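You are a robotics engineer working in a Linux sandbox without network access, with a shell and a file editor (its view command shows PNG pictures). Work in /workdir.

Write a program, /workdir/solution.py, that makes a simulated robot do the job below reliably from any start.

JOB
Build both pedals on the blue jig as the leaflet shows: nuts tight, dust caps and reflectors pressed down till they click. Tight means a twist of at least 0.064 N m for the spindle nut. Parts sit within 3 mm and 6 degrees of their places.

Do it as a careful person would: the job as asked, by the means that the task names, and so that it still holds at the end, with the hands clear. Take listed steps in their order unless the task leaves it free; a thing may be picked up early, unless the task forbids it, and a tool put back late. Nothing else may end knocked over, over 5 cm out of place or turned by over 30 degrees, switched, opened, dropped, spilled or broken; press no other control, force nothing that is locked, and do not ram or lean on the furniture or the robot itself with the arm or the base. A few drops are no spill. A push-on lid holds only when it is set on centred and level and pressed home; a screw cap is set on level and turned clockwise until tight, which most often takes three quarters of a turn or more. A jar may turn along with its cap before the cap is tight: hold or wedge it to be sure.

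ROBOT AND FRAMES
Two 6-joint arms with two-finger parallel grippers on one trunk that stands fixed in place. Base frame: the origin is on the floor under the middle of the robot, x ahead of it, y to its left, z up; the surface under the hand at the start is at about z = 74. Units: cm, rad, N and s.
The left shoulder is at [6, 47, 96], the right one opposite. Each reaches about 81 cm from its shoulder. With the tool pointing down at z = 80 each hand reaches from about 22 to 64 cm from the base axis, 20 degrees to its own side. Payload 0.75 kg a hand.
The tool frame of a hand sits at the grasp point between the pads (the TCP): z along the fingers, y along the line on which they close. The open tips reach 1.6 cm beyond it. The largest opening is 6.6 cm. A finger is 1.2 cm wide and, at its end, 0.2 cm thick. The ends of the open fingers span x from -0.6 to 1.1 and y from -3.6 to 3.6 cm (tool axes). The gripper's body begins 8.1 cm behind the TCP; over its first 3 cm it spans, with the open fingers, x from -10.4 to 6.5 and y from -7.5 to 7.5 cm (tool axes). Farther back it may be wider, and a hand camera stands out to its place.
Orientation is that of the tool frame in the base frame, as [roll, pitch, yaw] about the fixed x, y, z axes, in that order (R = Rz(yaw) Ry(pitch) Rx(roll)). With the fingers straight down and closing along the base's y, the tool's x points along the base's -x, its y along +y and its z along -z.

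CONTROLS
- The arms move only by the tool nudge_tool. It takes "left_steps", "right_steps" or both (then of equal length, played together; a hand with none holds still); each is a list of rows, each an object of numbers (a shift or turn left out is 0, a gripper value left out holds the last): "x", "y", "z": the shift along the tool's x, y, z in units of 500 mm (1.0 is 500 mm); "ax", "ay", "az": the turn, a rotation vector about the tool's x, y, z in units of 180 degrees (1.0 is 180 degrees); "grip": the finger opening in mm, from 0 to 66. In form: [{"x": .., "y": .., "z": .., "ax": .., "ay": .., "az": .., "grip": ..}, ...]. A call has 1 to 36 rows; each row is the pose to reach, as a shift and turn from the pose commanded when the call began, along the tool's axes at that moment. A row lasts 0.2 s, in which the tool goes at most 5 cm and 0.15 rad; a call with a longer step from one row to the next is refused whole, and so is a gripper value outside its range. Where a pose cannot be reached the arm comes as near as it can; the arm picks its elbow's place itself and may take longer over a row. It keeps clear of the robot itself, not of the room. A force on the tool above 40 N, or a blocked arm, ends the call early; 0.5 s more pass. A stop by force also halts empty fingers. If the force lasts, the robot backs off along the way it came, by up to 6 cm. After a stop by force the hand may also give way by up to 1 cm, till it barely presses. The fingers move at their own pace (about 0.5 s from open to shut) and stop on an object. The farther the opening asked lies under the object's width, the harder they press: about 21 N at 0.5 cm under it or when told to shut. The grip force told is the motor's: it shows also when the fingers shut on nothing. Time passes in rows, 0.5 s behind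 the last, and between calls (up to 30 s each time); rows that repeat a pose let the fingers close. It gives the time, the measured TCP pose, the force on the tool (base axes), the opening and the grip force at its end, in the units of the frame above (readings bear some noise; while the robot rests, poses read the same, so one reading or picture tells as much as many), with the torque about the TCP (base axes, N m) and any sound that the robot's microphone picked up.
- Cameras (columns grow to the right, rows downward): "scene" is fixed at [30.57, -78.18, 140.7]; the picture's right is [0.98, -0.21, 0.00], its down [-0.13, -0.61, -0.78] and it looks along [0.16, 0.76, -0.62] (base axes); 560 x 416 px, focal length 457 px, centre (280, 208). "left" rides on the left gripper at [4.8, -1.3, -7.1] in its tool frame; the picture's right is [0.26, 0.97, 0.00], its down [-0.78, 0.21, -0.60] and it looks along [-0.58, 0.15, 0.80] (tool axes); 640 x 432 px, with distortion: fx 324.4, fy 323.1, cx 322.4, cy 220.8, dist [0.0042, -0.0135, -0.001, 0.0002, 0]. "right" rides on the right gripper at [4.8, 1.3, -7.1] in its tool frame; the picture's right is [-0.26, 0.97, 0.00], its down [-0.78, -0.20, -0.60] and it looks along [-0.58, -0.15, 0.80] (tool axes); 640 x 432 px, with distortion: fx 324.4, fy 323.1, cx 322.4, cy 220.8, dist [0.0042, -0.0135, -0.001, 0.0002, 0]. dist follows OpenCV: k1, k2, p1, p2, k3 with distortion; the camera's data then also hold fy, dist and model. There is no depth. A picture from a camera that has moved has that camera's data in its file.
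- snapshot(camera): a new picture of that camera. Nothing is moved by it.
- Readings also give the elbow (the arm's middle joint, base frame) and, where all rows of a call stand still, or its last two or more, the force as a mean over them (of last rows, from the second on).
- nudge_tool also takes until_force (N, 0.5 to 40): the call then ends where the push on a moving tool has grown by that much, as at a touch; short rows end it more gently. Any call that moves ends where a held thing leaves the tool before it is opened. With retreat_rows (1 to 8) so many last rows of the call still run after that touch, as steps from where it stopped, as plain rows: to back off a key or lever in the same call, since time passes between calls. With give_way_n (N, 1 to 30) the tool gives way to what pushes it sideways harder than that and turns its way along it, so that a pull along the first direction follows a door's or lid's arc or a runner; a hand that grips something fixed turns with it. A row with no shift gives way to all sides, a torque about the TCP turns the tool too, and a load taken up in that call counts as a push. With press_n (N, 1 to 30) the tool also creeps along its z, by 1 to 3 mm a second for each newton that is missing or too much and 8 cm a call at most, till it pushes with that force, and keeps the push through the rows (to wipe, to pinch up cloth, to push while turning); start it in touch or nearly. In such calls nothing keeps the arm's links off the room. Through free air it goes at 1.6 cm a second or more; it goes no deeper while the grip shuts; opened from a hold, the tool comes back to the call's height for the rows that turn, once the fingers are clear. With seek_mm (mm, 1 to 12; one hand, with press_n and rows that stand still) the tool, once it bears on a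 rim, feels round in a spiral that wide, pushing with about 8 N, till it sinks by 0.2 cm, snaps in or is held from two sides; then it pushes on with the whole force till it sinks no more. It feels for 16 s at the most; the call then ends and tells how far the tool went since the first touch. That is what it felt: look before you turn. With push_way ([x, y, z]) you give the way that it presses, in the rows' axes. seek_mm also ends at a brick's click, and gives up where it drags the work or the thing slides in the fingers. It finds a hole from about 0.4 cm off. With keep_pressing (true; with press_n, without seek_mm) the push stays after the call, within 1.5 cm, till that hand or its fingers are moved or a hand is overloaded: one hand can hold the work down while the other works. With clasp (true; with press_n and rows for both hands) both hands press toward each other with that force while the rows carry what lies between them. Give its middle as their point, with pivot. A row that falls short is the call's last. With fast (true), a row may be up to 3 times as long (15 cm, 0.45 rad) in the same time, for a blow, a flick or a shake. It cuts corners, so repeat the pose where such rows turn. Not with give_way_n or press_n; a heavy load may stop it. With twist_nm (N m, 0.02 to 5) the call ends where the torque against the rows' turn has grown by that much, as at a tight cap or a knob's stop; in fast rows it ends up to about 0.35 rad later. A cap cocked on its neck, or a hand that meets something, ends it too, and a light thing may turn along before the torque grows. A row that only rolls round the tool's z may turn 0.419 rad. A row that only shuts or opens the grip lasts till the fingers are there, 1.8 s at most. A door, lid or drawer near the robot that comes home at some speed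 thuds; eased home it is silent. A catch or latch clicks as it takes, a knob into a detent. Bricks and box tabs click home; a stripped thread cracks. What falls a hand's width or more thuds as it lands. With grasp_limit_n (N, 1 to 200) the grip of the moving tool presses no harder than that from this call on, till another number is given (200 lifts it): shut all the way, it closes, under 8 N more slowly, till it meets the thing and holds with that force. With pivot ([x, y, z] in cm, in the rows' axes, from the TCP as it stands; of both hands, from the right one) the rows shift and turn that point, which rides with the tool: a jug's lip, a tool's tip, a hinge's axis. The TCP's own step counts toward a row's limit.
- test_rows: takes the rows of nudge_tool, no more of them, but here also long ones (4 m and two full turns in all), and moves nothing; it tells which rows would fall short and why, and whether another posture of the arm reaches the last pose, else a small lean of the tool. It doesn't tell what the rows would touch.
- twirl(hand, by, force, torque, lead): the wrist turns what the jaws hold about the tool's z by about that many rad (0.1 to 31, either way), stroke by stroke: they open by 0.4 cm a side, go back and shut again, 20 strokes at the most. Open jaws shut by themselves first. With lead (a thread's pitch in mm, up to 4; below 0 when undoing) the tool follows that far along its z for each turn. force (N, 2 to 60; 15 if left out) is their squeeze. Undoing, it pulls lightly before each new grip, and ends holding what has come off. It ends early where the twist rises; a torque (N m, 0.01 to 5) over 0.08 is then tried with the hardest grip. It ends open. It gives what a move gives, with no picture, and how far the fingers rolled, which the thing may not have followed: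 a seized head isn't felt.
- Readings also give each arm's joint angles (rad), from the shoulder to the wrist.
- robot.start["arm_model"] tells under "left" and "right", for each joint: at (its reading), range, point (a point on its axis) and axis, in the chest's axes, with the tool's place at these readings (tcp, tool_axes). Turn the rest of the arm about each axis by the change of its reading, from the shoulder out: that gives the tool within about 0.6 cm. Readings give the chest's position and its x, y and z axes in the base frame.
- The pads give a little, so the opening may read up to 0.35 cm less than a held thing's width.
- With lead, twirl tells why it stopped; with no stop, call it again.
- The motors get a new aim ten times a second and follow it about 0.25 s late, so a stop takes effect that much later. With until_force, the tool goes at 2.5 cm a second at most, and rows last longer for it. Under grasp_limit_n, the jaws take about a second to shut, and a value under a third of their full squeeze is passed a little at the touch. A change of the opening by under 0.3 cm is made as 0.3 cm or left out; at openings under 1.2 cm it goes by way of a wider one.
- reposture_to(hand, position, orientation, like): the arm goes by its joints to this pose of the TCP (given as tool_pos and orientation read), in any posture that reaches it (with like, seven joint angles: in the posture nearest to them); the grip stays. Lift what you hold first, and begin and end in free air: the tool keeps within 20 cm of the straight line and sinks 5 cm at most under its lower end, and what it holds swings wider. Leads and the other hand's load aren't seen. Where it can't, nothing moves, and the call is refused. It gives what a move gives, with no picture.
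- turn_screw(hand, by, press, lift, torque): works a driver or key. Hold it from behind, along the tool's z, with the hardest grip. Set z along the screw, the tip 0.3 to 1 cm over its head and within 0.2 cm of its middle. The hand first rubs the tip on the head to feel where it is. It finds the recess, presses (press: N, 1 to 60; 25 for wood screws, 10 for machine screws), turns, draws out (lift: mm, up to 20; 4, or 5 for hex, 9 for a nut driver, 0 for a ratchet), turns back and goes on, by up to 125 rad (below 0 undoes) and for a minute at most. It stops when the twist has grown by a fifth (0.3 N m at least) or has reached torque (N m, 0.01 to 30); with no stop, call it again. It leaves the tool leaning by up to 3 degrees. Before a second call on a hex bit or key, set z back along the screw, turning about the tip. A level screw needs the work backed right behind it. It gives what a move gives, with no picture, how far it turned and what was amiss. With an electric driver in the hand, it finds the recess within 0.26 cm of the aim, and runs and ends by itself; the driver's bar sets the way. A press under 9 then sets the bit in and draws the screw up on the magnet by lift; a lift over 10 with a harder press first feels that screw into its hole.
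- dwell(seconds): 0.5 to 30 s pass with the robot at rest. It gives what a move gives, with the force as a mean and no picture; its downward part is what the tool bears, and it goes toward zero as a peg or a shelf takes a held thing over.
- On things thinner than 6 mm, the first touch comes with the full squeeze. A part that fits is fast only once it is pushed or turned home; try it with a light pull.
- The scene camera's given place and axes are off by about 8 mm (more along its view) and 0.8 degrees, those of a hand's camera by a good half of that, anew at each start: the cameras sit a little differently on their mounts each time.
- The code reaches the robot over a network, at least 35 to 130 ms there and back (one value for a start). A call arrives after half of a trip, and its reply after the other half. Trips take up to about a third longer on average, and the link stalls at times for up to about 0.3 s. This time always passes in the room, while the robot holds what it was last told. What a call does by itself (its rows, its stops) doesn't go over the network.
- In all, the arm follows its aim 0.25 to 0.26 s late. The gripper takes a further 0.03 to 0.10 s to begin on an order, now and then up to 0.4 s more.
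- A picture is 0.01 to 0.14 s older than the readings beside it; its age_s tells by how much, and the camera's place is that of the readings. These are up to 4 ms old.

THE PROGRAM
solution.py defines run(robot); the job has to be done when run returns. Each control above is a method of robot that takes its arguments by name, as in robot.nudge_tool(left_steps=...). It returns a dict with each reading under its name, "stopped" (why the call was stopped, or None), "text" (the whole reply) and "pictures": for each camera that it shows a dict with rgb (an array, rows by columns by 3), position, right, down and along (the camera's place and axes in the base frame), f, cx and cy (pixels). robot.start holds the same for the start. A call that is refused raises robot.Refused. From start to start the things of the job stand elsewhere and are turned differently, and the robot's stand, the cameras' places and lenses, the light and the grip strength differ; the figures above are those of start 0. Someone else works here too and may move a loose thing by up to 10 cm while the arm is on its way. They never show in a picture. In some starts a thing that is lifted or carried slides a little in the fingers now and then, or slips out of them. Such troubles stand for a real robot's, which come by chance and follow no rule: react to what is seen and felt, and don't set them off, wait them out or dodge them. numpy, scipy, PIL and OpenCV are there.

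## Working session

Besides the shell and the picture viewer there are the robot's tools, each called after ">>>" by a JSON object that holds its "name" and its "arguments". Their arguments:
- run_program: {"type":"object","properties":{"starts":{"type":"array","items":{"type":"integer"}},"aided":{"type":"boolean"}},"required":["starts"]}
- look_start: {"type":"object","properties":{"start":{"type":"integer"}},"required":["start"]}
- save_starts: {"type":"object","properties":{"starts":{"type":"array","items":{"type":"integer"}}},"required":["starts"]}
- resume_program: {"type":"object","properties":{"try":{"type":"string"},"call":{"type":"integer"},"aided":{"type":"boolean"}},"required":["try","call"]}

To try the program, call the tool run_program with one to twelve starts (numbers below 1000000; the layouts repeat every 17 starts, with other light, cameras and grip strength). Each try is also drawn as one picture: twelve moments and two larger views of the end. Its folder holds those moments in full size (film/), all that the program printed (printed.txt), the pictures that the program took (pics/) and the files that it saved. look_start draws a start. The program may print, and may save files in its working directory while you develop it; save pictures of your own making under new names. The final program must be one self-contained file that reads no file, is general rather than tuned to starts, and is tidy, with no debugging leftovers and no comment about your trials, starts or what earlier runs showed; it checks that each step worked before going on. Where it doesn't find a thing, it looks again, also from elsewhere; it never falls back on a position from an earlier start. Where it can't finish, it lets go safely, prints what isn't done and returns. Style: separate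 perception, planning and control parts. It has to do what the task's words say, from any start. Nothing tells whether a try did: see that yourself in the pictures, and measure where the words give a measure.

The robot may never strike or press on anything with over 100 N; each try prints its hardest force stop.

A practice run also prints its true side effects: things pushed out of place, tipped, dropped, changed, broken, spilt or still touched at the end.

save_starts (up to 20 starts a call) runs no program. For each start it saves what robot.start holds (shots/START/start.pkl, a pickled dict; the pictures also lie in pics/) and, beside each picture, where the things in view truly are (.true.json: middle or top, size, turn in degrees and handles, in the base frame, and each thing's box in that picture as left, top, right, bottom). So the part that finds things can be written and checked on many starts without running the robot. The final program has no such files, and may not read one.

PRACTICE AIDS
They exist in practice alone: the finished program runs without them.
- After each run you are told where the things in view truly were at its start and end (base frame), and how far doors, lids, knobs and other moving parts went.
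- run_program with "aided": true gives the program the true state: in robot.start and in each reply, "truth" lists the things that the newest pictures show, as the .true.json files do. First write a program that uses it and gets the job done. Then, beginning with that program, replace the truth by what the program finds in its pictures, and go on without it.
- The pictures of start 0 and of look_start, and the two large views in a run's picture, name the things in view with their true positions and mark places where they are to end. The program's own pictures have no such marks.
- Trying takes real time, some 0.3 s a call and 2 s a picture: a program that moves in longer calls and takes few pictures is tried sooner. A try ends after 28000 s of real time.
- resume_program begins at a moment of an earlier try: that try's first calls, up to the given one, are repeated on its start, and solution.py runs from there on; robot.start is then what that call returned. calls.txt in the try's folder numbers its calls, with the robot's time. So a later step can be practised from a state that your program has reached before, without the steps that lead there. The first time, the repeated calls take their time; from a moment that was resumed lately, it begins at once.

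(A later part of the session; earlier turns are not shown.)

View /workdir/tmp/a.png

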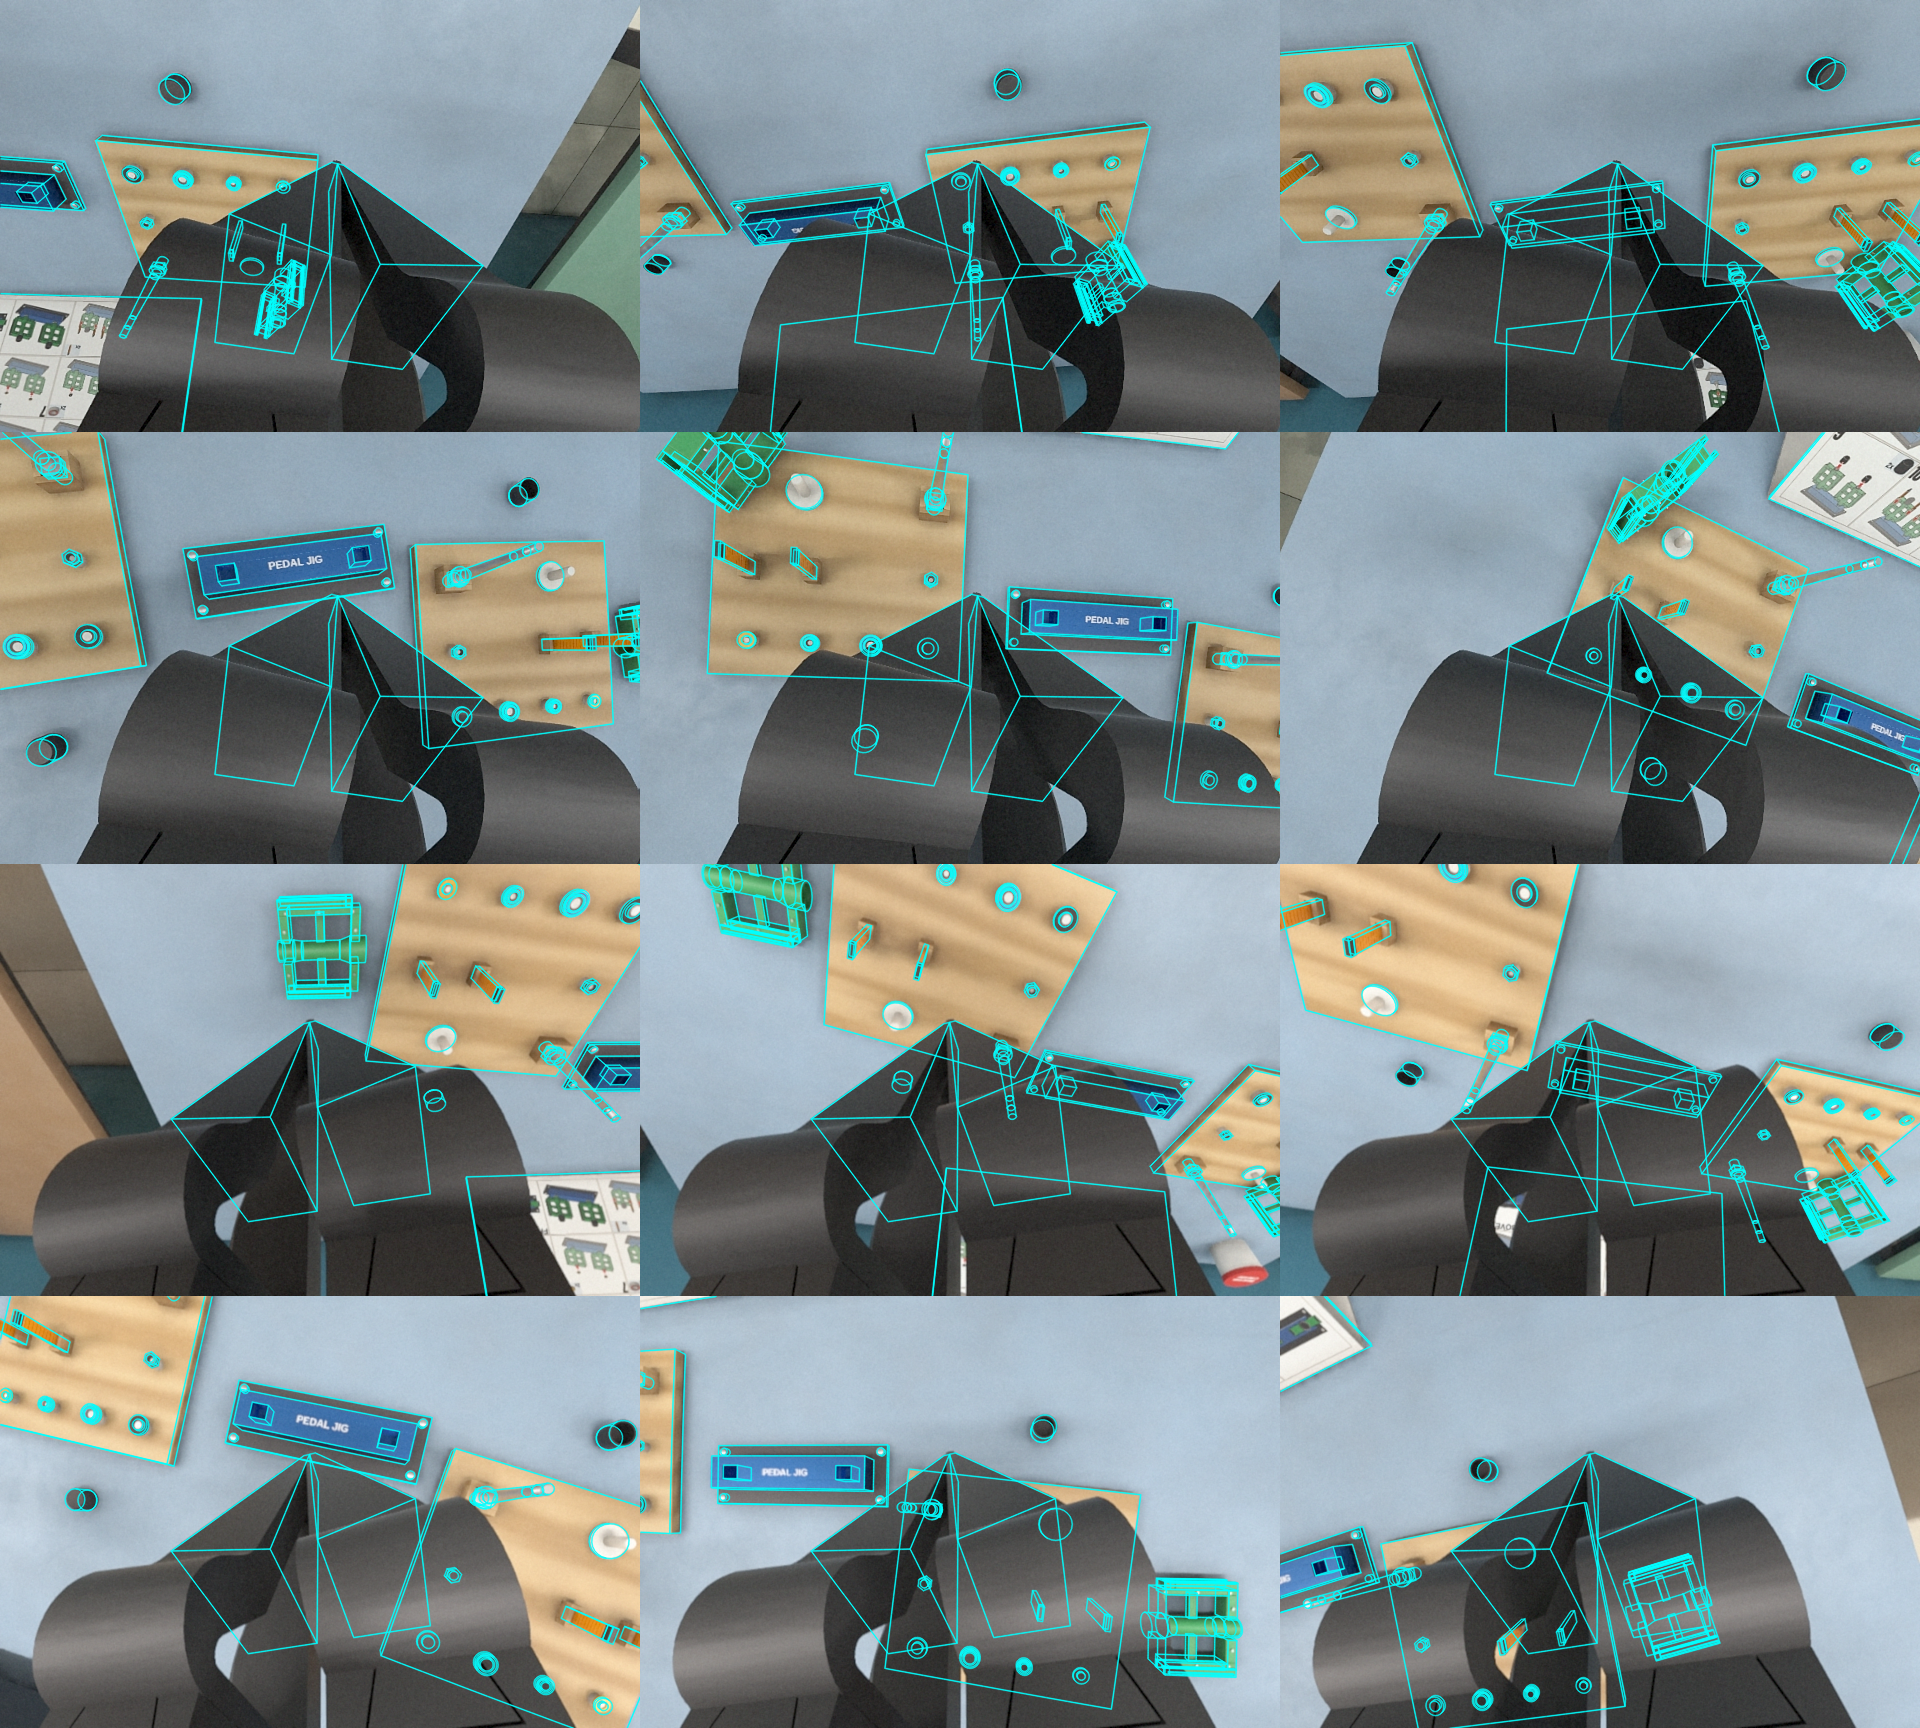

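```bash
cd /workdir; ls; wc -l src/*.py dev/*.py; cat src/p0_head.py src/p1_shape.py src/p2_things.py
```

```text
dev
mk.sh
pics
runs
shots
solution.py
src
start0
tmp
    86 src/p0_head.py
   108 src/p1_shape.py
    93 src/p2_things.py
   114 src/p3_filter.py
   229 src/p4_view.py
   133 src/p5_hand.py
   230 src/p6_scene.py
   137 src/p7_arm.py
    21 dev/an1.py
    13 dev/an2.py
    10 dev/an3.py
    30 dev/an4.py
    16 dev/an5.py
    15 dev/an6.py
    12 dev/an7.py
    18 dev/an8.py
    17 dev/an9.py
    86 dev/base0.py
    73 dev/e0.py
    27 dev/e1.py
    19 dev/e2.py
    31 dev/e3.py
    45 dev/e4.py
    97 dev/e5.py
    13 dev/e6.py
    19 dev/e7.py
    23 dev/f1.py
    26 dev/f10.py
    20 dev/f2.py
    24 dev/f3.py
    16 dev/f4.py
    29 dev/f5.py
    24 dev/f6.py
    28 dev/f7.py
    28 dev/f8.py
    16 dev/f9.py
    73 dev/geo.py
    19 dev/gm.py
    21 dev/jigpos.py
    26 dev/k1.py
    18 dev/k2.py
     6 dev/k3.py
     7 dev/k4.py
    18 dev/k5.py
    14 dev/k6.py
    30 dev/lib.py
    45 dev/rec.py
     6 dev/rp.py
    15 dev/s0.py
    15 dev/sheet.py
    14 dev/t1.py
    25 dev/t2.py
    21 dev/vs.py
    41 dev/x2.py
    32 dev/x3.py
    26 dev/x4.py
    24 dev/x5.py
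    33 dev/x6.py
    40 dev/x7.py
    22 dev/x8.py
    38 dev/x9.py
    16 dev/zoom.py
  2571 total
"""Builds two platform pedals on the blue jig, in the order of the leaflet.

Perception fits solid models of the things to the edges in the pictures and keeps their poses,
with the errors of arms and cameras, in one Kalman filter. Planning picks grasps that the arms
reach without touching anything else. Control brings the soft arms to those poses.
Lengths are in cm, angles in rad, forces in N.
"""
import functools
import itertools
import math

import cv2
import numpy as np
from scipy.spatial import ConvexHull
from scipy.spatial.transform import Rotation

# ======================================================================================
# Geometry
# ======================================================================================

DEG = math.pi / 180
EX, EY, EZ = np.eye(3)


def turn(vector):
    """The rotation matrix of a rotation vector."""
    return cv2.Rodrigues(np.asarray(vector, float))[0]


def turn_vector(matrix):
    return Rotation.from_matrix(matrix).as_rotvec()


def rx(angle):
    return turn(EX * angle)


def ry(angle):
    return turn(EY * angle)


def rz(angle):
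    return turn(EZ * angle)


def pose(position=(0, 0, 0), axes=None):
    result = np.eye(4)
    result[:3, 3] = position
    if axes is not None:
        result[:3, :3] = axes
    return result


def inverse(frame):
    return pose(-frame[:3, :3].T @ frame[:3, 3], frame[:3, :3].T)


def apply(frame, points):
    return np.asarray(points, float) @ frame[:3, :3].T + frame[:3, 3]


def shifted(frame, shift):
    return pose(frame[:3, 3] + shift, frame[:3, :3])


def skew(v):
    return np.array([[0, -v[2], v[1]], [v[2], 0, -v[0]], [-v[1], v[0], 0]])


def unit(v):
    return v / np.maximum(np.linalg.norm(v, axis=-1, keepdims=True), 1e-12)


def wrap(angle, period=2 * math.pi):
    return (angle + period / 2) % period - period / 2


def angle_between(a, b):
    return math.acos(np.clip(unit(a) @ unit(b), -1, 1))


def twist_about(point, axes=np.eye(3)):
    """Maps a shift of a point and a turn about it, both along axes, to a twist about the origin."""
    return np.block([[axes, skew(point) @ axes], [np.zeros((3, 3)), axes]])


# ======================================================================================
# Perception: solid models
# ======================================================================================

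COLOURS = dict(
    table=(135, 148, 158), wood=(205, 160, 105), jig=(35, 85, 150), socket=(10, 30, 70),
    plate=(62, 56, 55), screw=(205, 198, 190), green=(40, 115, 55), bore=(18, 58, 28),
    orange=(215, 120, 25), black=(42, 40, 40), finger=(44, 40, 38), steel=(165, 158, 150),
    white=(212, 200, 182), blue=(55, 80, 150), red=(190, 55, 50), brass=(185, 140, 30),
    nut=(112, 107, 104), hollow=(16, 16, 16), shiny=(170, 165, 160))
COLOUR_ID = {name: k for k, name in enumerate(COLOURS)}
CREASED = [COLOUR_ID['green'], COLOUR_ID['jig']]


def colour_features(rgb):
    """Log brightness and two log colour ratios: their steps hardly depend on the light."""
    mix = np.array([[0.2, 0.2, 0.2], [0.71, -0.71, 0], [0.41, 0.41, -0.82]], np.float32)
    return np.log(np.asarray(rgb, np.float32) + 35) @ mix.T


NOMINAL = colour_features(list(COLOURS.values()))


def box(x, y, z, colour):
    """A solid from its three ranges; a single number stands for a range about zero."""
    ranges = [r if np.ndim(r) else (-r, r) for r in (x, y, z)]
    return np.array(list(itertools.product(*ranges)), float), colour


def cylinder(radius, z, colour, at=(0, 0), sides=24):
    """An upright cylinder, or with two radii a cone."""
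    angles = (np.arange(sides) + 0.5) * 2 * math.pi / sides
    rims = [np.column_stack([at[0] + r * np.cos(angles), at[1] + r * np.sin(angles), np.full(sides, h)])
            for r, h in zip(np.broadcast_to(radius, 2), z)]
    return np.vstack(rims), colour


class Shape:
    """A rigid thing made of coloured convex solids. Only the first `outlined` of them give edges.
    In a bored shape the last solid is a hole along z."""

    def __init__(self, solids, outlined=None, bored=False):
        self.bored = bored
        self.solids = [points for points, _ in solids]
        self.points = np.vstack([points for points, _ in solids])
        self.colours = np.array([COLOUR_ID[colour] for _, colour in solids])
        self.centres = np.array([(p.min(0) + p.max(0)) / 2 for p, _ in solids])
        self.radii = np.array([np.linalg.norm(p - c, axis=1).max() for (p, _), c in zip(solids, self.centres)])
        self.planes, ends, sides, owners, first = [], [], [], [], 0
        for k, (points, _) in enumerate(solids):
            hull = ConvexHull(points)
            self.planes.append(np.unique(hull.equations.round(6), axis=0))
            for f, corner in np.ndindex(hull.neighbors.shape):
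                g = hull.neighbors[f, corner]
                normals = hull.equations[[f, g], :3]
                if f < g and normals[0] @ normals[1] < 0.9999 and (outlined is None or k < outlined):
                    ends.append(first + np.delete(hull.simplices[f], corner))
                    sides.append(normals)
                    owners.append(k - (bored and k == len(solids) - 1))
            first += len(points)
        self.ends = np.array(ends, int).reshape(-1, 2)
        self.sides = np.array(sides).reshape(-1, 2, 3)
        self.owners = np.array(owners, int)
        self.sharp = np.sum(self.sides[:, 0] * self.sides[:, 1], axis=1) < 0.7
        self.middle = (self.points.min(0) + self.points.max(0)) / 2
        self.radius = np.linalg.norm(self.points - self.middle, axis=1).max()

    def visible_edges(self, eye):
        """The outlines and sharp edges that face the eye."""
        facing = np.einsum('ijk,ik->ij', self.sides, eye - self.points[self.ends[:, 0]]) > 0
        return np.flatnonzero((facing[:, 0] != facing[:, 1]) | (self.sharp & facing.all(1)))

    def cast(self, eye, rays):
        """Distance, solid and face where each unit ray from the eye first hits."""
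        depth, solid, face = np.full(len(rays), np.inf), np.zeros(len(rays), int), np.zeros(len(rays), int)
        offsets = self.centres - eye
        along = rays @ offsets.T
        near = (np.sum(offsets ** 2, axis=1) - along ** 2 < self.radii ** 2) & (along > -self.radii)
        for k in np.flatnonzero(near.any(0)):
            which, planes = np.flatnonzero(near[:, k]), self.planes[k]
            slope = rays[which] @ planes[:, :3].T
            slope[slope == 0] = 1e-12
            reach = -(planes[:, :3] @ eye + planes[:, 3]) / slope
            entries, exits = np.where(slope < 0, reach, -np.inf), np.where(slope > 0, reach, np.inf)
            entry = entries.max(1)
            hit = (entry < exits.min(1)) & (entry > 0) & (entry < depth[which])
            depth[which[hit]], solid[which[hit]], face[which[hit]] = entry[hit], k, entries.argmax(1)[hit]
            if self.bored and k == len(self.planes) - 1:
                depth[which[hit & (np.abs(planes[exits.argmin(1), 2]) > 0.9)]] = np.inf
        return depth, solid, face

    def distance(self, points, limit=3.0):
        """How far each point lies outside the shape: a lower bound, good up to limit."""
        result = np.full(len(points), limit)
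        near = np.linalg.norm(points[:, None] - self.centres, axis=2) < self.radii + limit
        for k in np.flatnonzero(near.any(0)):
            which, planes = near[:, k], self.planes[k]
            outside = (points[which] @ planes[:, :3].T + planes[:, 3]).max(1)
            result[which] = np.minimum(result[which], outside)
        return result


def ring_shape(height, bore, *bands, sides=24):
    """A flat ring whose faces show (radius, colour) bands from the outside in."""
    solids = [cylinder(r, (-0.003 * k, height + 0.003 * k), c, sides=sides) for k, (r, c) in enumerate(bands)]
    return Shape(solids + [cylinder(bore, (-0.012, height + 0.012), 'shiny')], bored=True)


TABLE = 74.0
TRAY_HEIGHT = 1.4
JIG_TOP = 3.1
SOCKET_Y = 6.8
PEG_HEIGHT = 0.9
SPINDLE_LENGTH = 12.6
BODY_HEIGHT = 8.8
FRAME_TOP = 8.31
CHANNEL_X = 4.3
REFLECTOR_LENGTH = 6.2
CAP_HEIGHT = 2.0
FINGER_TIP = 1.6

# Where the left tray holds its parts, from the middle of its row of rings; the right one mirrors it.
TRAY_PLACES = {'spindle': (15.2, -8.7, 0), 'seal': (0, -8.7, PEG_HEIGHT), 'inner bearing': (0, -2.9, PEG_HEIGHT),
               'outer bearing': (0, 2.9, PEG_HEIGHT), 'washer': (0, 8.7, PEG_HEIGHT), 'nut': (7.2, -8.7, PEG_HEIGHT),
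               'reflector 1': (7.2, 3.1, 0), 'reflector 2': (7.2, 8.9, 0)}


def tray_shape(side):
    solids = [box((-3.47, 19.42), (-12.34 * side, 12.56 * side), (-TRAY_HEIGHT, 0), 'wood'),
              cylinder(1.7, (0, 0.37), 'white', (15.26, 4.32 * side)),
              cylinder(0.5, (0, 2.4), 'white', (15.26, 4.32 * side), 8)]
    for name, (x, y, z) in TRAY_PLACES.items():
        y *= side
        if z:
            solids.append(cylinder(0.6, (0, z - 0.01), 'steel', (x, y), 8))
        else:
            half_x, half_y, top = (1.3, 1.4, 1.5) if name == 'spindle' else (1.1, 0.7, 1.4)
            solids.append(box((x - half_x, x + half_x), (y - half_y, y + half_y), (0, top), 'wood'))
    return Shape(solids, outlined=2)


def jig_shape():
    solids = [box(3.59, 10.81, (0, 0.5), 'plate'), box(1.83, 9.2, (0.5, JIG_TOP), 'jig')]
    for end in (-1, 1):
        solids.append(box(0.77, (end * SOCKET_Y - 0.89, end * SOCKET_Y + 0.89), (1, JIG_TOP + 0.003), 'socket'))
        solids += [cylinder(0.44, (0.1, 0.56), 'screw', (x, end * 10.01), 12) for x in (-2.81, 2.81)]
    return Shape(solids)


def leaflet_shape():
    """The leaning card, from the middle of its foot."""
    corners = [(x + back, y, z) for x, z in ((0, 0), (15, 26)) for y in (-21.2, 21.2) for back in (0, 0.4)]
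    return Shape([(np.array(corners, float), 'white')])


def body_shape():
    """The pedal body, with its barrel along z and its channels at the ends of x."""
    solids = [cylinder(1.28, (0, 1.55), 'green'), cylinder((1.28, 0.91), (1.55, 2.6), 'green'),
              cylinder(0.91, (2.6, 6.4), 'green'), cylinder((0.91, 1.03), (6.4, 7.25), 'green'),
              cylinder(1.03, (7.25, BODY_HEIGHT), 'green'), cylinder(0.87, (8.3, BODY_HEIGHT + 0.003), 'bore')]
    for end in (-1, 1):
        for x, y, z in (((1.03, 4), 0.99, (7.48, FRAME_TOP)), ((1.03, 4), 0.99, (0.69, 1.47)),
                        ((0.9, 3.5), 0.28, (4.11, 4.87)), ((3.45, 4), 0.99, (1.47, 7.48)),
                        ((4, 4.75), 0.75, (1.45, 2)), ((4, 4.75), (0.75, 0.99), (1.45, FRAME_TOP)),
                        ((4, 4.75), (-0.75, -0.99), (1.45, FRAME_TOP)), ((4.6, 4.75), (0.56, 0.75), (2, FRAME_TOP)),
                        ((4.6, 4.75), (-0.56, -0.75), (2, FRAME_TOP))):
            solids.append(box(end * np.array(x), y, z, 'green'))
    return Shape(solids)


def finger_shape(side):
    """One finger in the tool's axes, with the gap shut; its wedge gives edges and its root only hides."""
    wedge = [(x, y, FINGER_TIP) for x in (-0.17, 0.82) for y in (0, 0.18)]
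    wedge += [(-1.79, 0.44, -3), (-1.79, 2.18, -3), (1.32, 0.44, -3), (1.74, 2.18, -3)]
    root = [(-1.6, 0.42, -2.4), (1.6, 0.42, -2.4), (-1.6, 2.0, -2.4), (1.7, 2.1, -2.4), (2.6, 0.5, -3.2),
            (2.7, 2.9, -3.2), (0, 3.4, -4), (2.7, 0.8, -8), (2.7, 3.6, -8), (-3.4, 0.8, -8), (-3.4, 3.6, -8)]
    return Shape([(np.array(points) * [1, side, 1], 'finger') for points in (wedge, root)], outlined=1)


SHAPES = {
    'spindle': Shape([cylinder(0.69, (0, 1.2), 'shiny'), box(0.7, 0.8, (1.2, 2.05), 'nut'), cylinder(1.05, (2.05, 2.35), 'shiny'),
                      cylinder(0.59, (2.35, 3.3), 'shiny'), cylinder((0.59, 0.36), (3.3, 10), 'shiny'),
                      cylinder(0.36, (10, 11.4), 'shiny'), cylinder(0.36, (11.4, SPINDLE_LENGTH), 'steel')]),
    'seal': ring_shape(0.3, 0.6, (1.08, 'black')),
    'inner bearing': ring_shape(0.5, 0.6, (1.07, 'steel'), (0.93, 'blue'), (0.73, 'steel')),
    'outer bearing': ring_shape(0.5, 0.39, (0.81, 'steel'), (0.67, 'red'), (0.52, 'steel')),
    'washer': ring_shape(0.2, 0.4, (0.8, 'brass')),
    'nut': ring_shape(0.6, 0.43, (0.74, 'nut'), sides=6),
    'cap': Shape([cylinder(1.25, (0, 1.75), 'black'), cylinder((1.25, 1.03), (1.75, CAP_HEIGHT), 'black')]),
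    'reflector': Shape([box(0.21, 0.64, (0, 5.6), 'orange'), box(0.22, 0.66, (5.6, REFLECTOR_LENGTH), 'black')]),
    'body': body_shape()}

# How a part may rest on a level top: its axes, and the height of its origin.
RESTS = {kind: {'upright': (np.eye(3), 0.0)} for kind in SHAPES}
RESTS['spindle'] = {'lying': (ry(93.7 * DEG), 1.18)}
RESTS['nut']['lying'] = ry(90 * DEG), 0.64
RESTS['cap'].update(lying=(ry(90 * DEG), 1.25), inverted=(ry(180 * DEG), CAP_HEIGHT))
RESTS['reflector'] = {'lying': (ry(90 * DEG), 0.22), 'on edge': (ry(90 * DEG) @ rz(90 * DEG), 0.66)}
RESTS['body']['lying'] = ry(91 * DEG) @ rz(90 * DEG), 1.28
```

```bash
cd /workdir; cat src/p3_filter.py src/p4_view.py
```

```text
# ======================================================================================
# Perception: the filter of poses
# ======================================================================================

class Belief:
    """The joint covariance of all uncertain poses and errors; each member owns some of its rows."""

    def __init__(self):
        self.cov = np.zeros((0, 0))
        self.members = []

    def add(self, member, sigmas):
        first = len(self.cov)
        self.cov = np.pad(self.cov, (0, len(sigmas)))
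        rows = slice(first, len(self.cov))
        self.cov[rows, rows] = np.diag(np.square(sigmas))
        self.members.append(member)
        return rows

    def zero(self):
        return np.zeros(len(self.cov))

    def commit(self, delta, information):
        for member in self.members:
            member.correct(delta[member.rows])
        cov = np.linalg.solve(np.eye(len(delta)) + self.cov @ information, self.cov)
        self.cov = (cov + cov.T) / 2

    def observe(self, rows, errors, sigmas):
        """Takes in measurements: rows times the change of the belief should be errors."""
        rows = np.atleast_2d(rows) / np.reshape(sigmas, (-1, 1))
        gain = np.linalg.solve(rows @ self.cov @ rows.T + np.eye(len(rows)), np.atleast_1d(errors) / sigmas)
        self.commit(self.cov @ rows.T @ gain, rows.T @ rows)


def spread(shift, angle):
    """Six standard deviations from a shift and a turn in degrees, each one number or three."""
    return np.concatenate([np.broadcast_to(shift, 3), np.broadcast_to(angle, 3) * DEG])


class Frame:
    """An uncertain pose in a parent frame, or in the base frame."""

    def __init__(self, belief, parent, local, sigmas):
        self.belief, self.parent, self.local = belief, parent, local
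        self.rows = belief.add(self, sigmas)

    def corrected(self, delta):
        return pose(self.local[:3, 3] + delta[:3], turn(delta[3:]) @ self.local[:3, :3])

    def correct(self, delta):
        self.local = self.corrected(delta)

    def placed(self, delta):
        """The pose in the base frame under a change of the belief, and its twist per row."""
        above, jacobian = self.parent.placed(delta) if self.parent else (np.eye(4), np.zeros((6, len(delta))))
        result = above @ self.corrected(delta[self.rows])
        jacobian[:, self.rows] += twist_about(result[:3, 3], above[:3, :3])
        return result, jacobian

    @property
    def pose(self):
        return self.parent.pose @ self.local if self.parent else self.local

    @property
    def position(self):
        return self.pose[:3, 3]

    @property
    def axis(self):
        return self.pose[:3, 2]

    def seen_from(self, other):
        """The pose in another frame, and its shift and turn there per row of the belief."""
        (own, jacobian), (above, carried) = self.placed(self.belief.zero()), other.placed(self.belief.zero())
        return inverse(above) @ own, np.linalg.solve(twist_about(own[:3, 3], above[:3, :3]), jacobian - carried)

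    def doubt(self, other):
        """The standard deviations of the pose in another frame."""
        rows = self.seen_from(other)[1]
        return np.sqrt(np.maximum(np.sum(rows @ self.belief.cov * rows, axis=1), 0))

    def loosen(self, sigmas, axes=None):
        """Adds doubt along the parent's axes, or along other axes of the base frame."""
        above = self.parent.pose[:3, :3] if self.parent else np.eye(3)
        change = np.kron(np.eye(2), np.eye(3) if axes is None else above.T @ axes)
        self.belief.cov[self.rows, self.rows] += change @ np.diag(np.square(sigmas)) @ change.T

    def reset(self, parent, local, sigmas, axes=None):
        """Forgets what was known and starts from a new pose."""
        self.parent, self.local = parent, local
        self.belief.cov[self.rows] = 0
        self.belief.cov[:, self.rows] = 0
        self.loosen(sigmas, axes)

    def attach(self, parent):
        """Keeps the pose and what is known of it, but moves with another parent from now on."""
        zero, cov = self.belief.zero(), self.belief.cov
        own, jacobian = self.placed(zero)
        above, carried = parent.placed(zero) if parent else (np.eye(4), 0)
        change = np.eye(len(zero))
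        change[self.rows] = np.linalg.solve(twist_about(own[:3, 3], above[:3, :3]), jacobian - carried)
        self.belief.cov = change @ cov @ change.T
        self.parent, self.local = parent, inverse(above) @ own


class Thing(Frame):
    """A frame with a shape that the cameras can see."""

    def __init__(self, belief, name, shape, parent, local, sigmas):
        super().__init__(belief, parent, local, sigmas)
        self.name, self.shape = name, shape


# ======================================================================================
# Perception: fitting the models to a picture
# ======================================================================================

class Outline:
    """Points along the edges that a thing should show, with the colour step expected across each."""

    def __init__(self, thing, points, normals, steps, creases):
        self.thing, self.points, self.normals, self.steps, self.creases = thing, points, normals, steps, creases
        self.targets = self.strengths = self.residuals = np.zeros(len(points))

    def support(self):
        """The share of the outline that the picture bears out."""
        weights = np.where(self.creases, 0.3, 1.0)
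        found = np.minimum(2 * self.strengths, 1) * (np.abs(self.residuals) < 1.5)
        return float(weights @ found / (weights.sum() + 3))


class View:
    """One picture, the frame of the camera that took it and the things that may show in it."""

    def __init__(self, picture, camera, things):
        self.rgb, self.camera, self.things, self.belief = picture['rgb'], camera, things, camera.belief
        self.focal = np.array([picture['f'], picture.get('fy', picture['f'])])
        self.centre = np.array([picture['cx'], picture['cy']])
        self.dist = np.array(picture.get('dist', np.zeros(5)), float)
        self.size = np.array(self.rgb.shape[1::-1])
        self.features = colour_features(self.rgb)
        self.slopes, self.fitted, self.count = {}, [], 0

    def _distort(self, flat):
        k1, k2, p1, p2, k3 = self.dist
        x, y = flat[..., 0], flat[..., 1]
        r2 = np.minimum(x * x + y * y, 2.5)
        tangent = np.stack([2 * p1 * x * y + p2 * (r2 + 2 * x * x), p1 * (r2 + 2 * y * y) + 2 * p2 * x * y], -1)
        return flat * (1 + r2 * (k1 + r2 * (k2 + r2 * k3)))[..., None] + tangent

    def project(self, local):
        """Pixels of points given in the camera's frame."""
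        return self._distort(local[..., :2] / np.maximum(local[..., 2:], 0.5)) * self.focal + self.centre

    def rays(self, pixels):
        """Unit rays in the camera's frame through pixels."""
        seen = flat = (pixels - self.centre) / self.focal
        for _ in range(2):
            flat = flat + seen - self._distort(flat)
        return unit(np.concatenate([flat, np.ones_like(flat[..., :1])], -1))

    def pixels(self, points):
        """Pixels of points given in the base frame."""
        return self.project(apply(inverse(self.camera.pose), points))

    def inside(self, pixels, margin=3):
        return np.all((pixels > margin) & (pixels < self.size - 1 - margin), axis=-1)

    def on_level(self, pixels, height):
        """Where the rays through pixels meet a level plane."""
        camera = self.camera.pose
        rays = self.rays(np.asarray(pixels, float)) @ camera[:3, :3].T
        return camera[:3, 3] + rays * ((height - camera[2, 3]) / np.minimum(rays[..., 2:], -1e-3))

    def cast(self, pixels, delta):
        """Depth, thing (-1 for none), solid, face and colour that the models show at pixels."""
        rays, camera = self.rays(pixels), self.camera.placed(delta)[0]
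        depth, hits = np.full(len(rays), np.inf), np.full((4, len(rays)), -1)
        hits[3] = COLOUR_ID['table']
        for k, thing in enumerate(self.things):
            eye = inverse(thing.placed(delta)[0]) @ camera
            reach, solid, face = thing.shape.cast(eye[:3, 3], rays @ eye[:3, :3].T)
            nearer = reach < depth
            depth[nearer] = reach[nearer]
            hits[:, nearer] = np.stack([np.full(len(rays), k), solid, face, thing.shape.colours[solid]])[:, nearer]
        return (depth, *hits)

    def silhouette(self, solids, place, mask=None):
        """A mask of the pixels that solids cover at a pose."""
        mask = np.zeros(self.rgb.shape[:2], np.uint8) if mask is None else mask
        local = inverse(self.camera.pose) @ place
        for points in solids:
            seen = apply(local, points)
            if seen[:, 2].max() > 1:
                corners = np.round(16 * self.project(seen).clip(-4000, 4000)).astype(np.int32)
                cv2.fillConvexPoly(mask, cv2.convexHull(corners), 1, shift=4)
        return mask

    def _edge_points(self, thing, camera, delta, spacing):
        """Evenly spaced points on a thing's edges within the picture, with their solids and normals."""
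        shape, local = thing.shape, inverse(camera) @ thing.placed(delta)[0]
        edges = shape.visible_edges(inverse(local)[:3, 3])
        ends = shape.points[shape.ends[edges]]
        lengths = np.linalg.norm(np.diff(self.project(apply(local, ends)), axis=1)[:, 0], axis=1).clip(1e-6, 900)
        total = np.concatenate([[0], np.cumsum(lengths)])
        marks = np.arange(spacing / 2, total[-1], spacing)
        edge = np.searchsorted(total, marks) - 1
        share = ((marks - total[edge]) / lengths[edge])[:, None]
        points = ends[edge, 0] * (1 - share) + ends[edge, 1] * share
        seen = apply(local, points)
        pixels = self.project(seen)
        tangents = unit(self.project(apply(local, points + 0.01 * unit(ends[edge, 1] - ends[edge, 0]))) - pixels)
        keep = self.inside(pixels) & (seen[:, 2] > 2)
        return [a[keep] for a in (points, pixels, tangents[:, ::-1] * [1, -1], np.linalg.norm(seen, axis=1),
                                  shape.owners[edges[edge]])]

    def outlines(self, things, delta, spacing=3.0):
        """The outlines of things as the camera should see them, without their hidden stretches."""
        camera = self.camera.placed(delta)[0]
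        parts = [self._edge_points(thing, camera, delta, spacing) for thing in things]
        points, pixels, normals, depths, solids = map(np.concatenate, zip(*parts))
        owners = np.repeat([self.things.index(thing) for thing in things], [len(part[0]) for part in parts])
        probes = pixels + np.array([-0.5, 0.5, -1.6, 1.6])[:, None, None] * normals
        reach, thing, solid, face, colour = (a.reshape(4, -1) for a in self.cast(probes.reshape(-1, 2), delta))
        own = ((thing == owners) & (solid == solids) & (np.abs(reach - depths) < 0.03 * depths))[:2]
        covered = (reach[:2] < depths - 0.03 * depths).any(0)
        crease = colour[2] == colour[3]
        broken = (np.abs(np.minimum(reach[0], 999) - np.minimum(reach[1], 999)) > 0.3) | (own.all(0) & (face[0] != face[1]))
        usable = own.any(0) & ~covered & (colour[:2] == colour[2:]).all(0)
        usable &= ~crease | (broken & np.isin(colour[2], CREASED))
        crease |= (colour[2:] == COLOUR_ID['shiny']).any(0)
        outward = np.where(own[0], 1.0, -1.0)[:, None]
        steps = np.where(crease[:, None], [0.2, 0, 0], (NOMINAL[colour[3]] - NOMINAL[colour[2]]) * outward)
        chosen = [(one, usable & (owners == self.things.index(one))) for one in things]
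        return [Outline(one, points[k], (normals * outward)[k], steps[k], crease[k]) for one, k in chosen if k.sum() >= 5]

    def _slopes(self, scale):
        """Colour steps to the right and downward, blurred to a scale."""
        if scale not in self.slopes:
            blurred = cv2.GaussianBlur(self.features, (0, 0), scale) * (2.5 * math.hypot(scale, 1.2) / 8)
            self.slopes[scale] = [cv2.Sobel(blurred, -1, 1, 0), cv2.Sobel(blurred, -1, 0, 1)]
        return self.slopes[scale]

    def _response(self, outline, pixels, scale):
        """How well the colour steps at pixels (points by trials by 2) match those of the outline."""
        where = np.ascontiguousarray(pixels, np.float32)
        right, down = (cv2.remap(s, where, None, cv2.INTER_LINEAR) for s in self._slopes(scale))
        normals, size = outline.normals[:, None, None].astype(np.float32), np.linalg.norm(outline.steps, axis=1)[:, None]
        across = right * normals[..., 0] + down * normals[..., 1]
        along = np.einsum('ijk,ik->ij', across, (outline.steps / size).astype(np.float32))
        along = np.where(outline.creases[:, None], np.linalg.norm(across, axis=2), np.maximum(along, 0))
        purity = along ** 2 / (np.sum(right ** 2 + down ** 2, axis=2) + 4e-4)
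        return along, np.minimum(along / (0.6 * size), 1) * purity

    def _motion(self, outline, delta):
        """The outline's pixels, their change with a twist of the thing, and that twist per row."""
        (camera, carried), (place, jacobian) = self.camera.placed(delta), outline.thing.placed(delta)
        points = apply(place, outline.points)
        x, y, z = (local := apply(inverse(camera), points)).T
        slope = np.array([[1 / z, 0 * z, -x / z ** 2], [0 * z, 1 / z, -y / z ** 2]]).transpose(2, 0, 1)
        slope = slope * self.focal[:, None] @ camera[:3, :3].T
        return self.project(local), np.concatenate([slope, np.cross(points[:, None], slope)], 2), jacobian - carried

    def _match(self, outline, delta, reach):
        """Looks along each normal for the nearest edge of the right colours."""
        pixels = self._motion(outline, delta)[0]
        offsets = np.arange(-reach - 1, reach + 1.1, 0.5)
        along, score = self._response(outline, pixels[:, None] + offsets[:, None] * outline.normals[:, None], 0.8)
        peaks = (along[:, 2:-2] >= along[:, 1:-3]) & (along[:, 2:-2] > along[:, 3:-1])
        best = np.argmax(score[:, 2:-2] * peaks * np.exp(-(offsets[2:-2] / reach) ** 2), axis=1) + 2
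        rows = np.arange(len(best))
        before, peak, after = (along[rows, best + k] for k in (-2, 0, 2))
        fine = np.clip((before - after) / np.minimum(2 * (before - 2 * peak + after), -1e-6), -0.5, 0.5)
        outline.targets = np.sum(pixels * outline.normals, axis=1) + offsets[best] + fine
        outline.strengths = score[rows, best] * peaks[rows, best - 2]

    def _step(self, outlines, delta, tolerance):
        """One robust Gauss-Newton step; each outline may be a little wider or larger than its model."""
        information, pull = np.zeros_like(self.belief.cov), np.zeros_like(delta)
        for outline in outlines:
            pixels, motion, twist = self._motion(outline, delta)
            outline.residuals = outline.targets - np.sum(pixels * outline.normals, axis=1)
            weights = outline.strengths * np.where(outline.creases, 0.4, 1) / (1 + (outline.residuals / tolerance) ** 2) ** 2
            weights = weights / (0.6 ** 2 * (1 + weights.sum() / 40))
            growth = np.sum((pixels - pixels.mean(0)) * outline.normals, axis=1) * 0.025 / outline.thing.shape.radius
            rows = np.column_stack([np.einsum('ij,ijk->ik', outline.normals, motion), outline.residuals,
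                                    np.full(len(weights), 0.4), growth])
            sums = rows.T @ (rows * weights[:, None])
            sums = sums[:7, :7] - sums[:7, 7:] @ np.linalg.solve(sums[7:, 7:] + np.eye(2), sums[7:, :7])
            information += twist.T @ sums[:6, :6] @ twist
            pull += twist.T @ sums[:6, 6]
        cov = self.belief.cov
        return np.linalg.solve(np.eye(len(delta)) + cov @ information, cov @ (pull + information @ delta)), information

    def _search(self, outlines, rng):
        """Tries many poses that the belief allows, from coarse to fine, and returns the best."""
        zero = self.belief.zero()
        values, vectors = np.linalg.eigh(self.belief.cov)
        root = vectors * np.sqrt(np.maximum(values, 0))
        every = max(1, sum(len(o.points) for o in outlines) // 200)
        few = [Outline(o.thing, *(a[::every] for a in (o.points, o.normals, o.steps, o.creases))) for o in outlines]
        starts, motions = zip(*[(p, m @ (t @ root)) for p, m, t in (self._motion(o, zero) for o in few)])
        stacked = np.concatenate(motions).reshape(-1, len(zero))
        _, sizes, modes = np.linalg.svd(stacked / math.sqrt(len(stacked) / 2), full_matrices=False)
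        modes, sizes = modes[:7], sizes[:7]
        best, width = np.zeros((1, len(sizes))), 1.4 * sizes[0]
        while width > 1.5:
            scale = float(2 ** np.clip(round(math.log2(width / 4)), 0, 3))
            trials = best[rng.integers(len(best), size=700)]
            trials[1:] += rng.normal(size=(699, len(sizes))) * np.minimum(width / np.maximum(sizes, 1e-6), 1.2)
            score = -0.003 * np.sum(trials ** 2, axis=1) * sum(len(o.points) for o in few)
            for outline, start, motion in zip(few, starts, motions):
                pixels = start[:, None] + (motion @ modes.T @ trials.T).transpose(0, 2, 1)
                score += np.where(outline.creases, 0.3, 1) @ self._response(outline, pixels, scale)[1]
            best, width = trials[np.argsort(-score)[:8]], width / 2.2
        return root @ modes.T @ best[0]

    def match(self, things, seed=0):
        """How well things can be made to fit, with that change of the belief and its information."""
        delta, information = self.belief.zero(), np.zeros_like(self.belief.cov)
        outlines = self.outlines(things, delta) if things else []
        if outlines:
            delta = self._search(outlines, np.random.default_rng(seed))
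            for passes in (((7, 4.0), (5, 2.5)), ((4, 1.8), (3, 1.3), (2, 1.0))):
                outlines = self.outlines(things, delta)
                for reach, tolerance in passes:
                    for outline in outlines:
                        self._match(outline, delta, reach)
                    for _ in range(2):
                        delta, information = self._step(outlines, delta, tolerance)
        counts = [len(outline.points) for outline in outlines]
        self.fitted, self.count = outlines, sum(counts)
        return np.dot(counts, [outline.support() for outline in outlines]) / max(self.count, 1), delta, information

    def fit(self, things, least=0.45):
        """Fits things together and, if the picture bears them out, takes the fit into the belief."""
        support, delta, information = self.match(things)
        if support >= least:
            self.belief.commit(delta, information)
        return support
```

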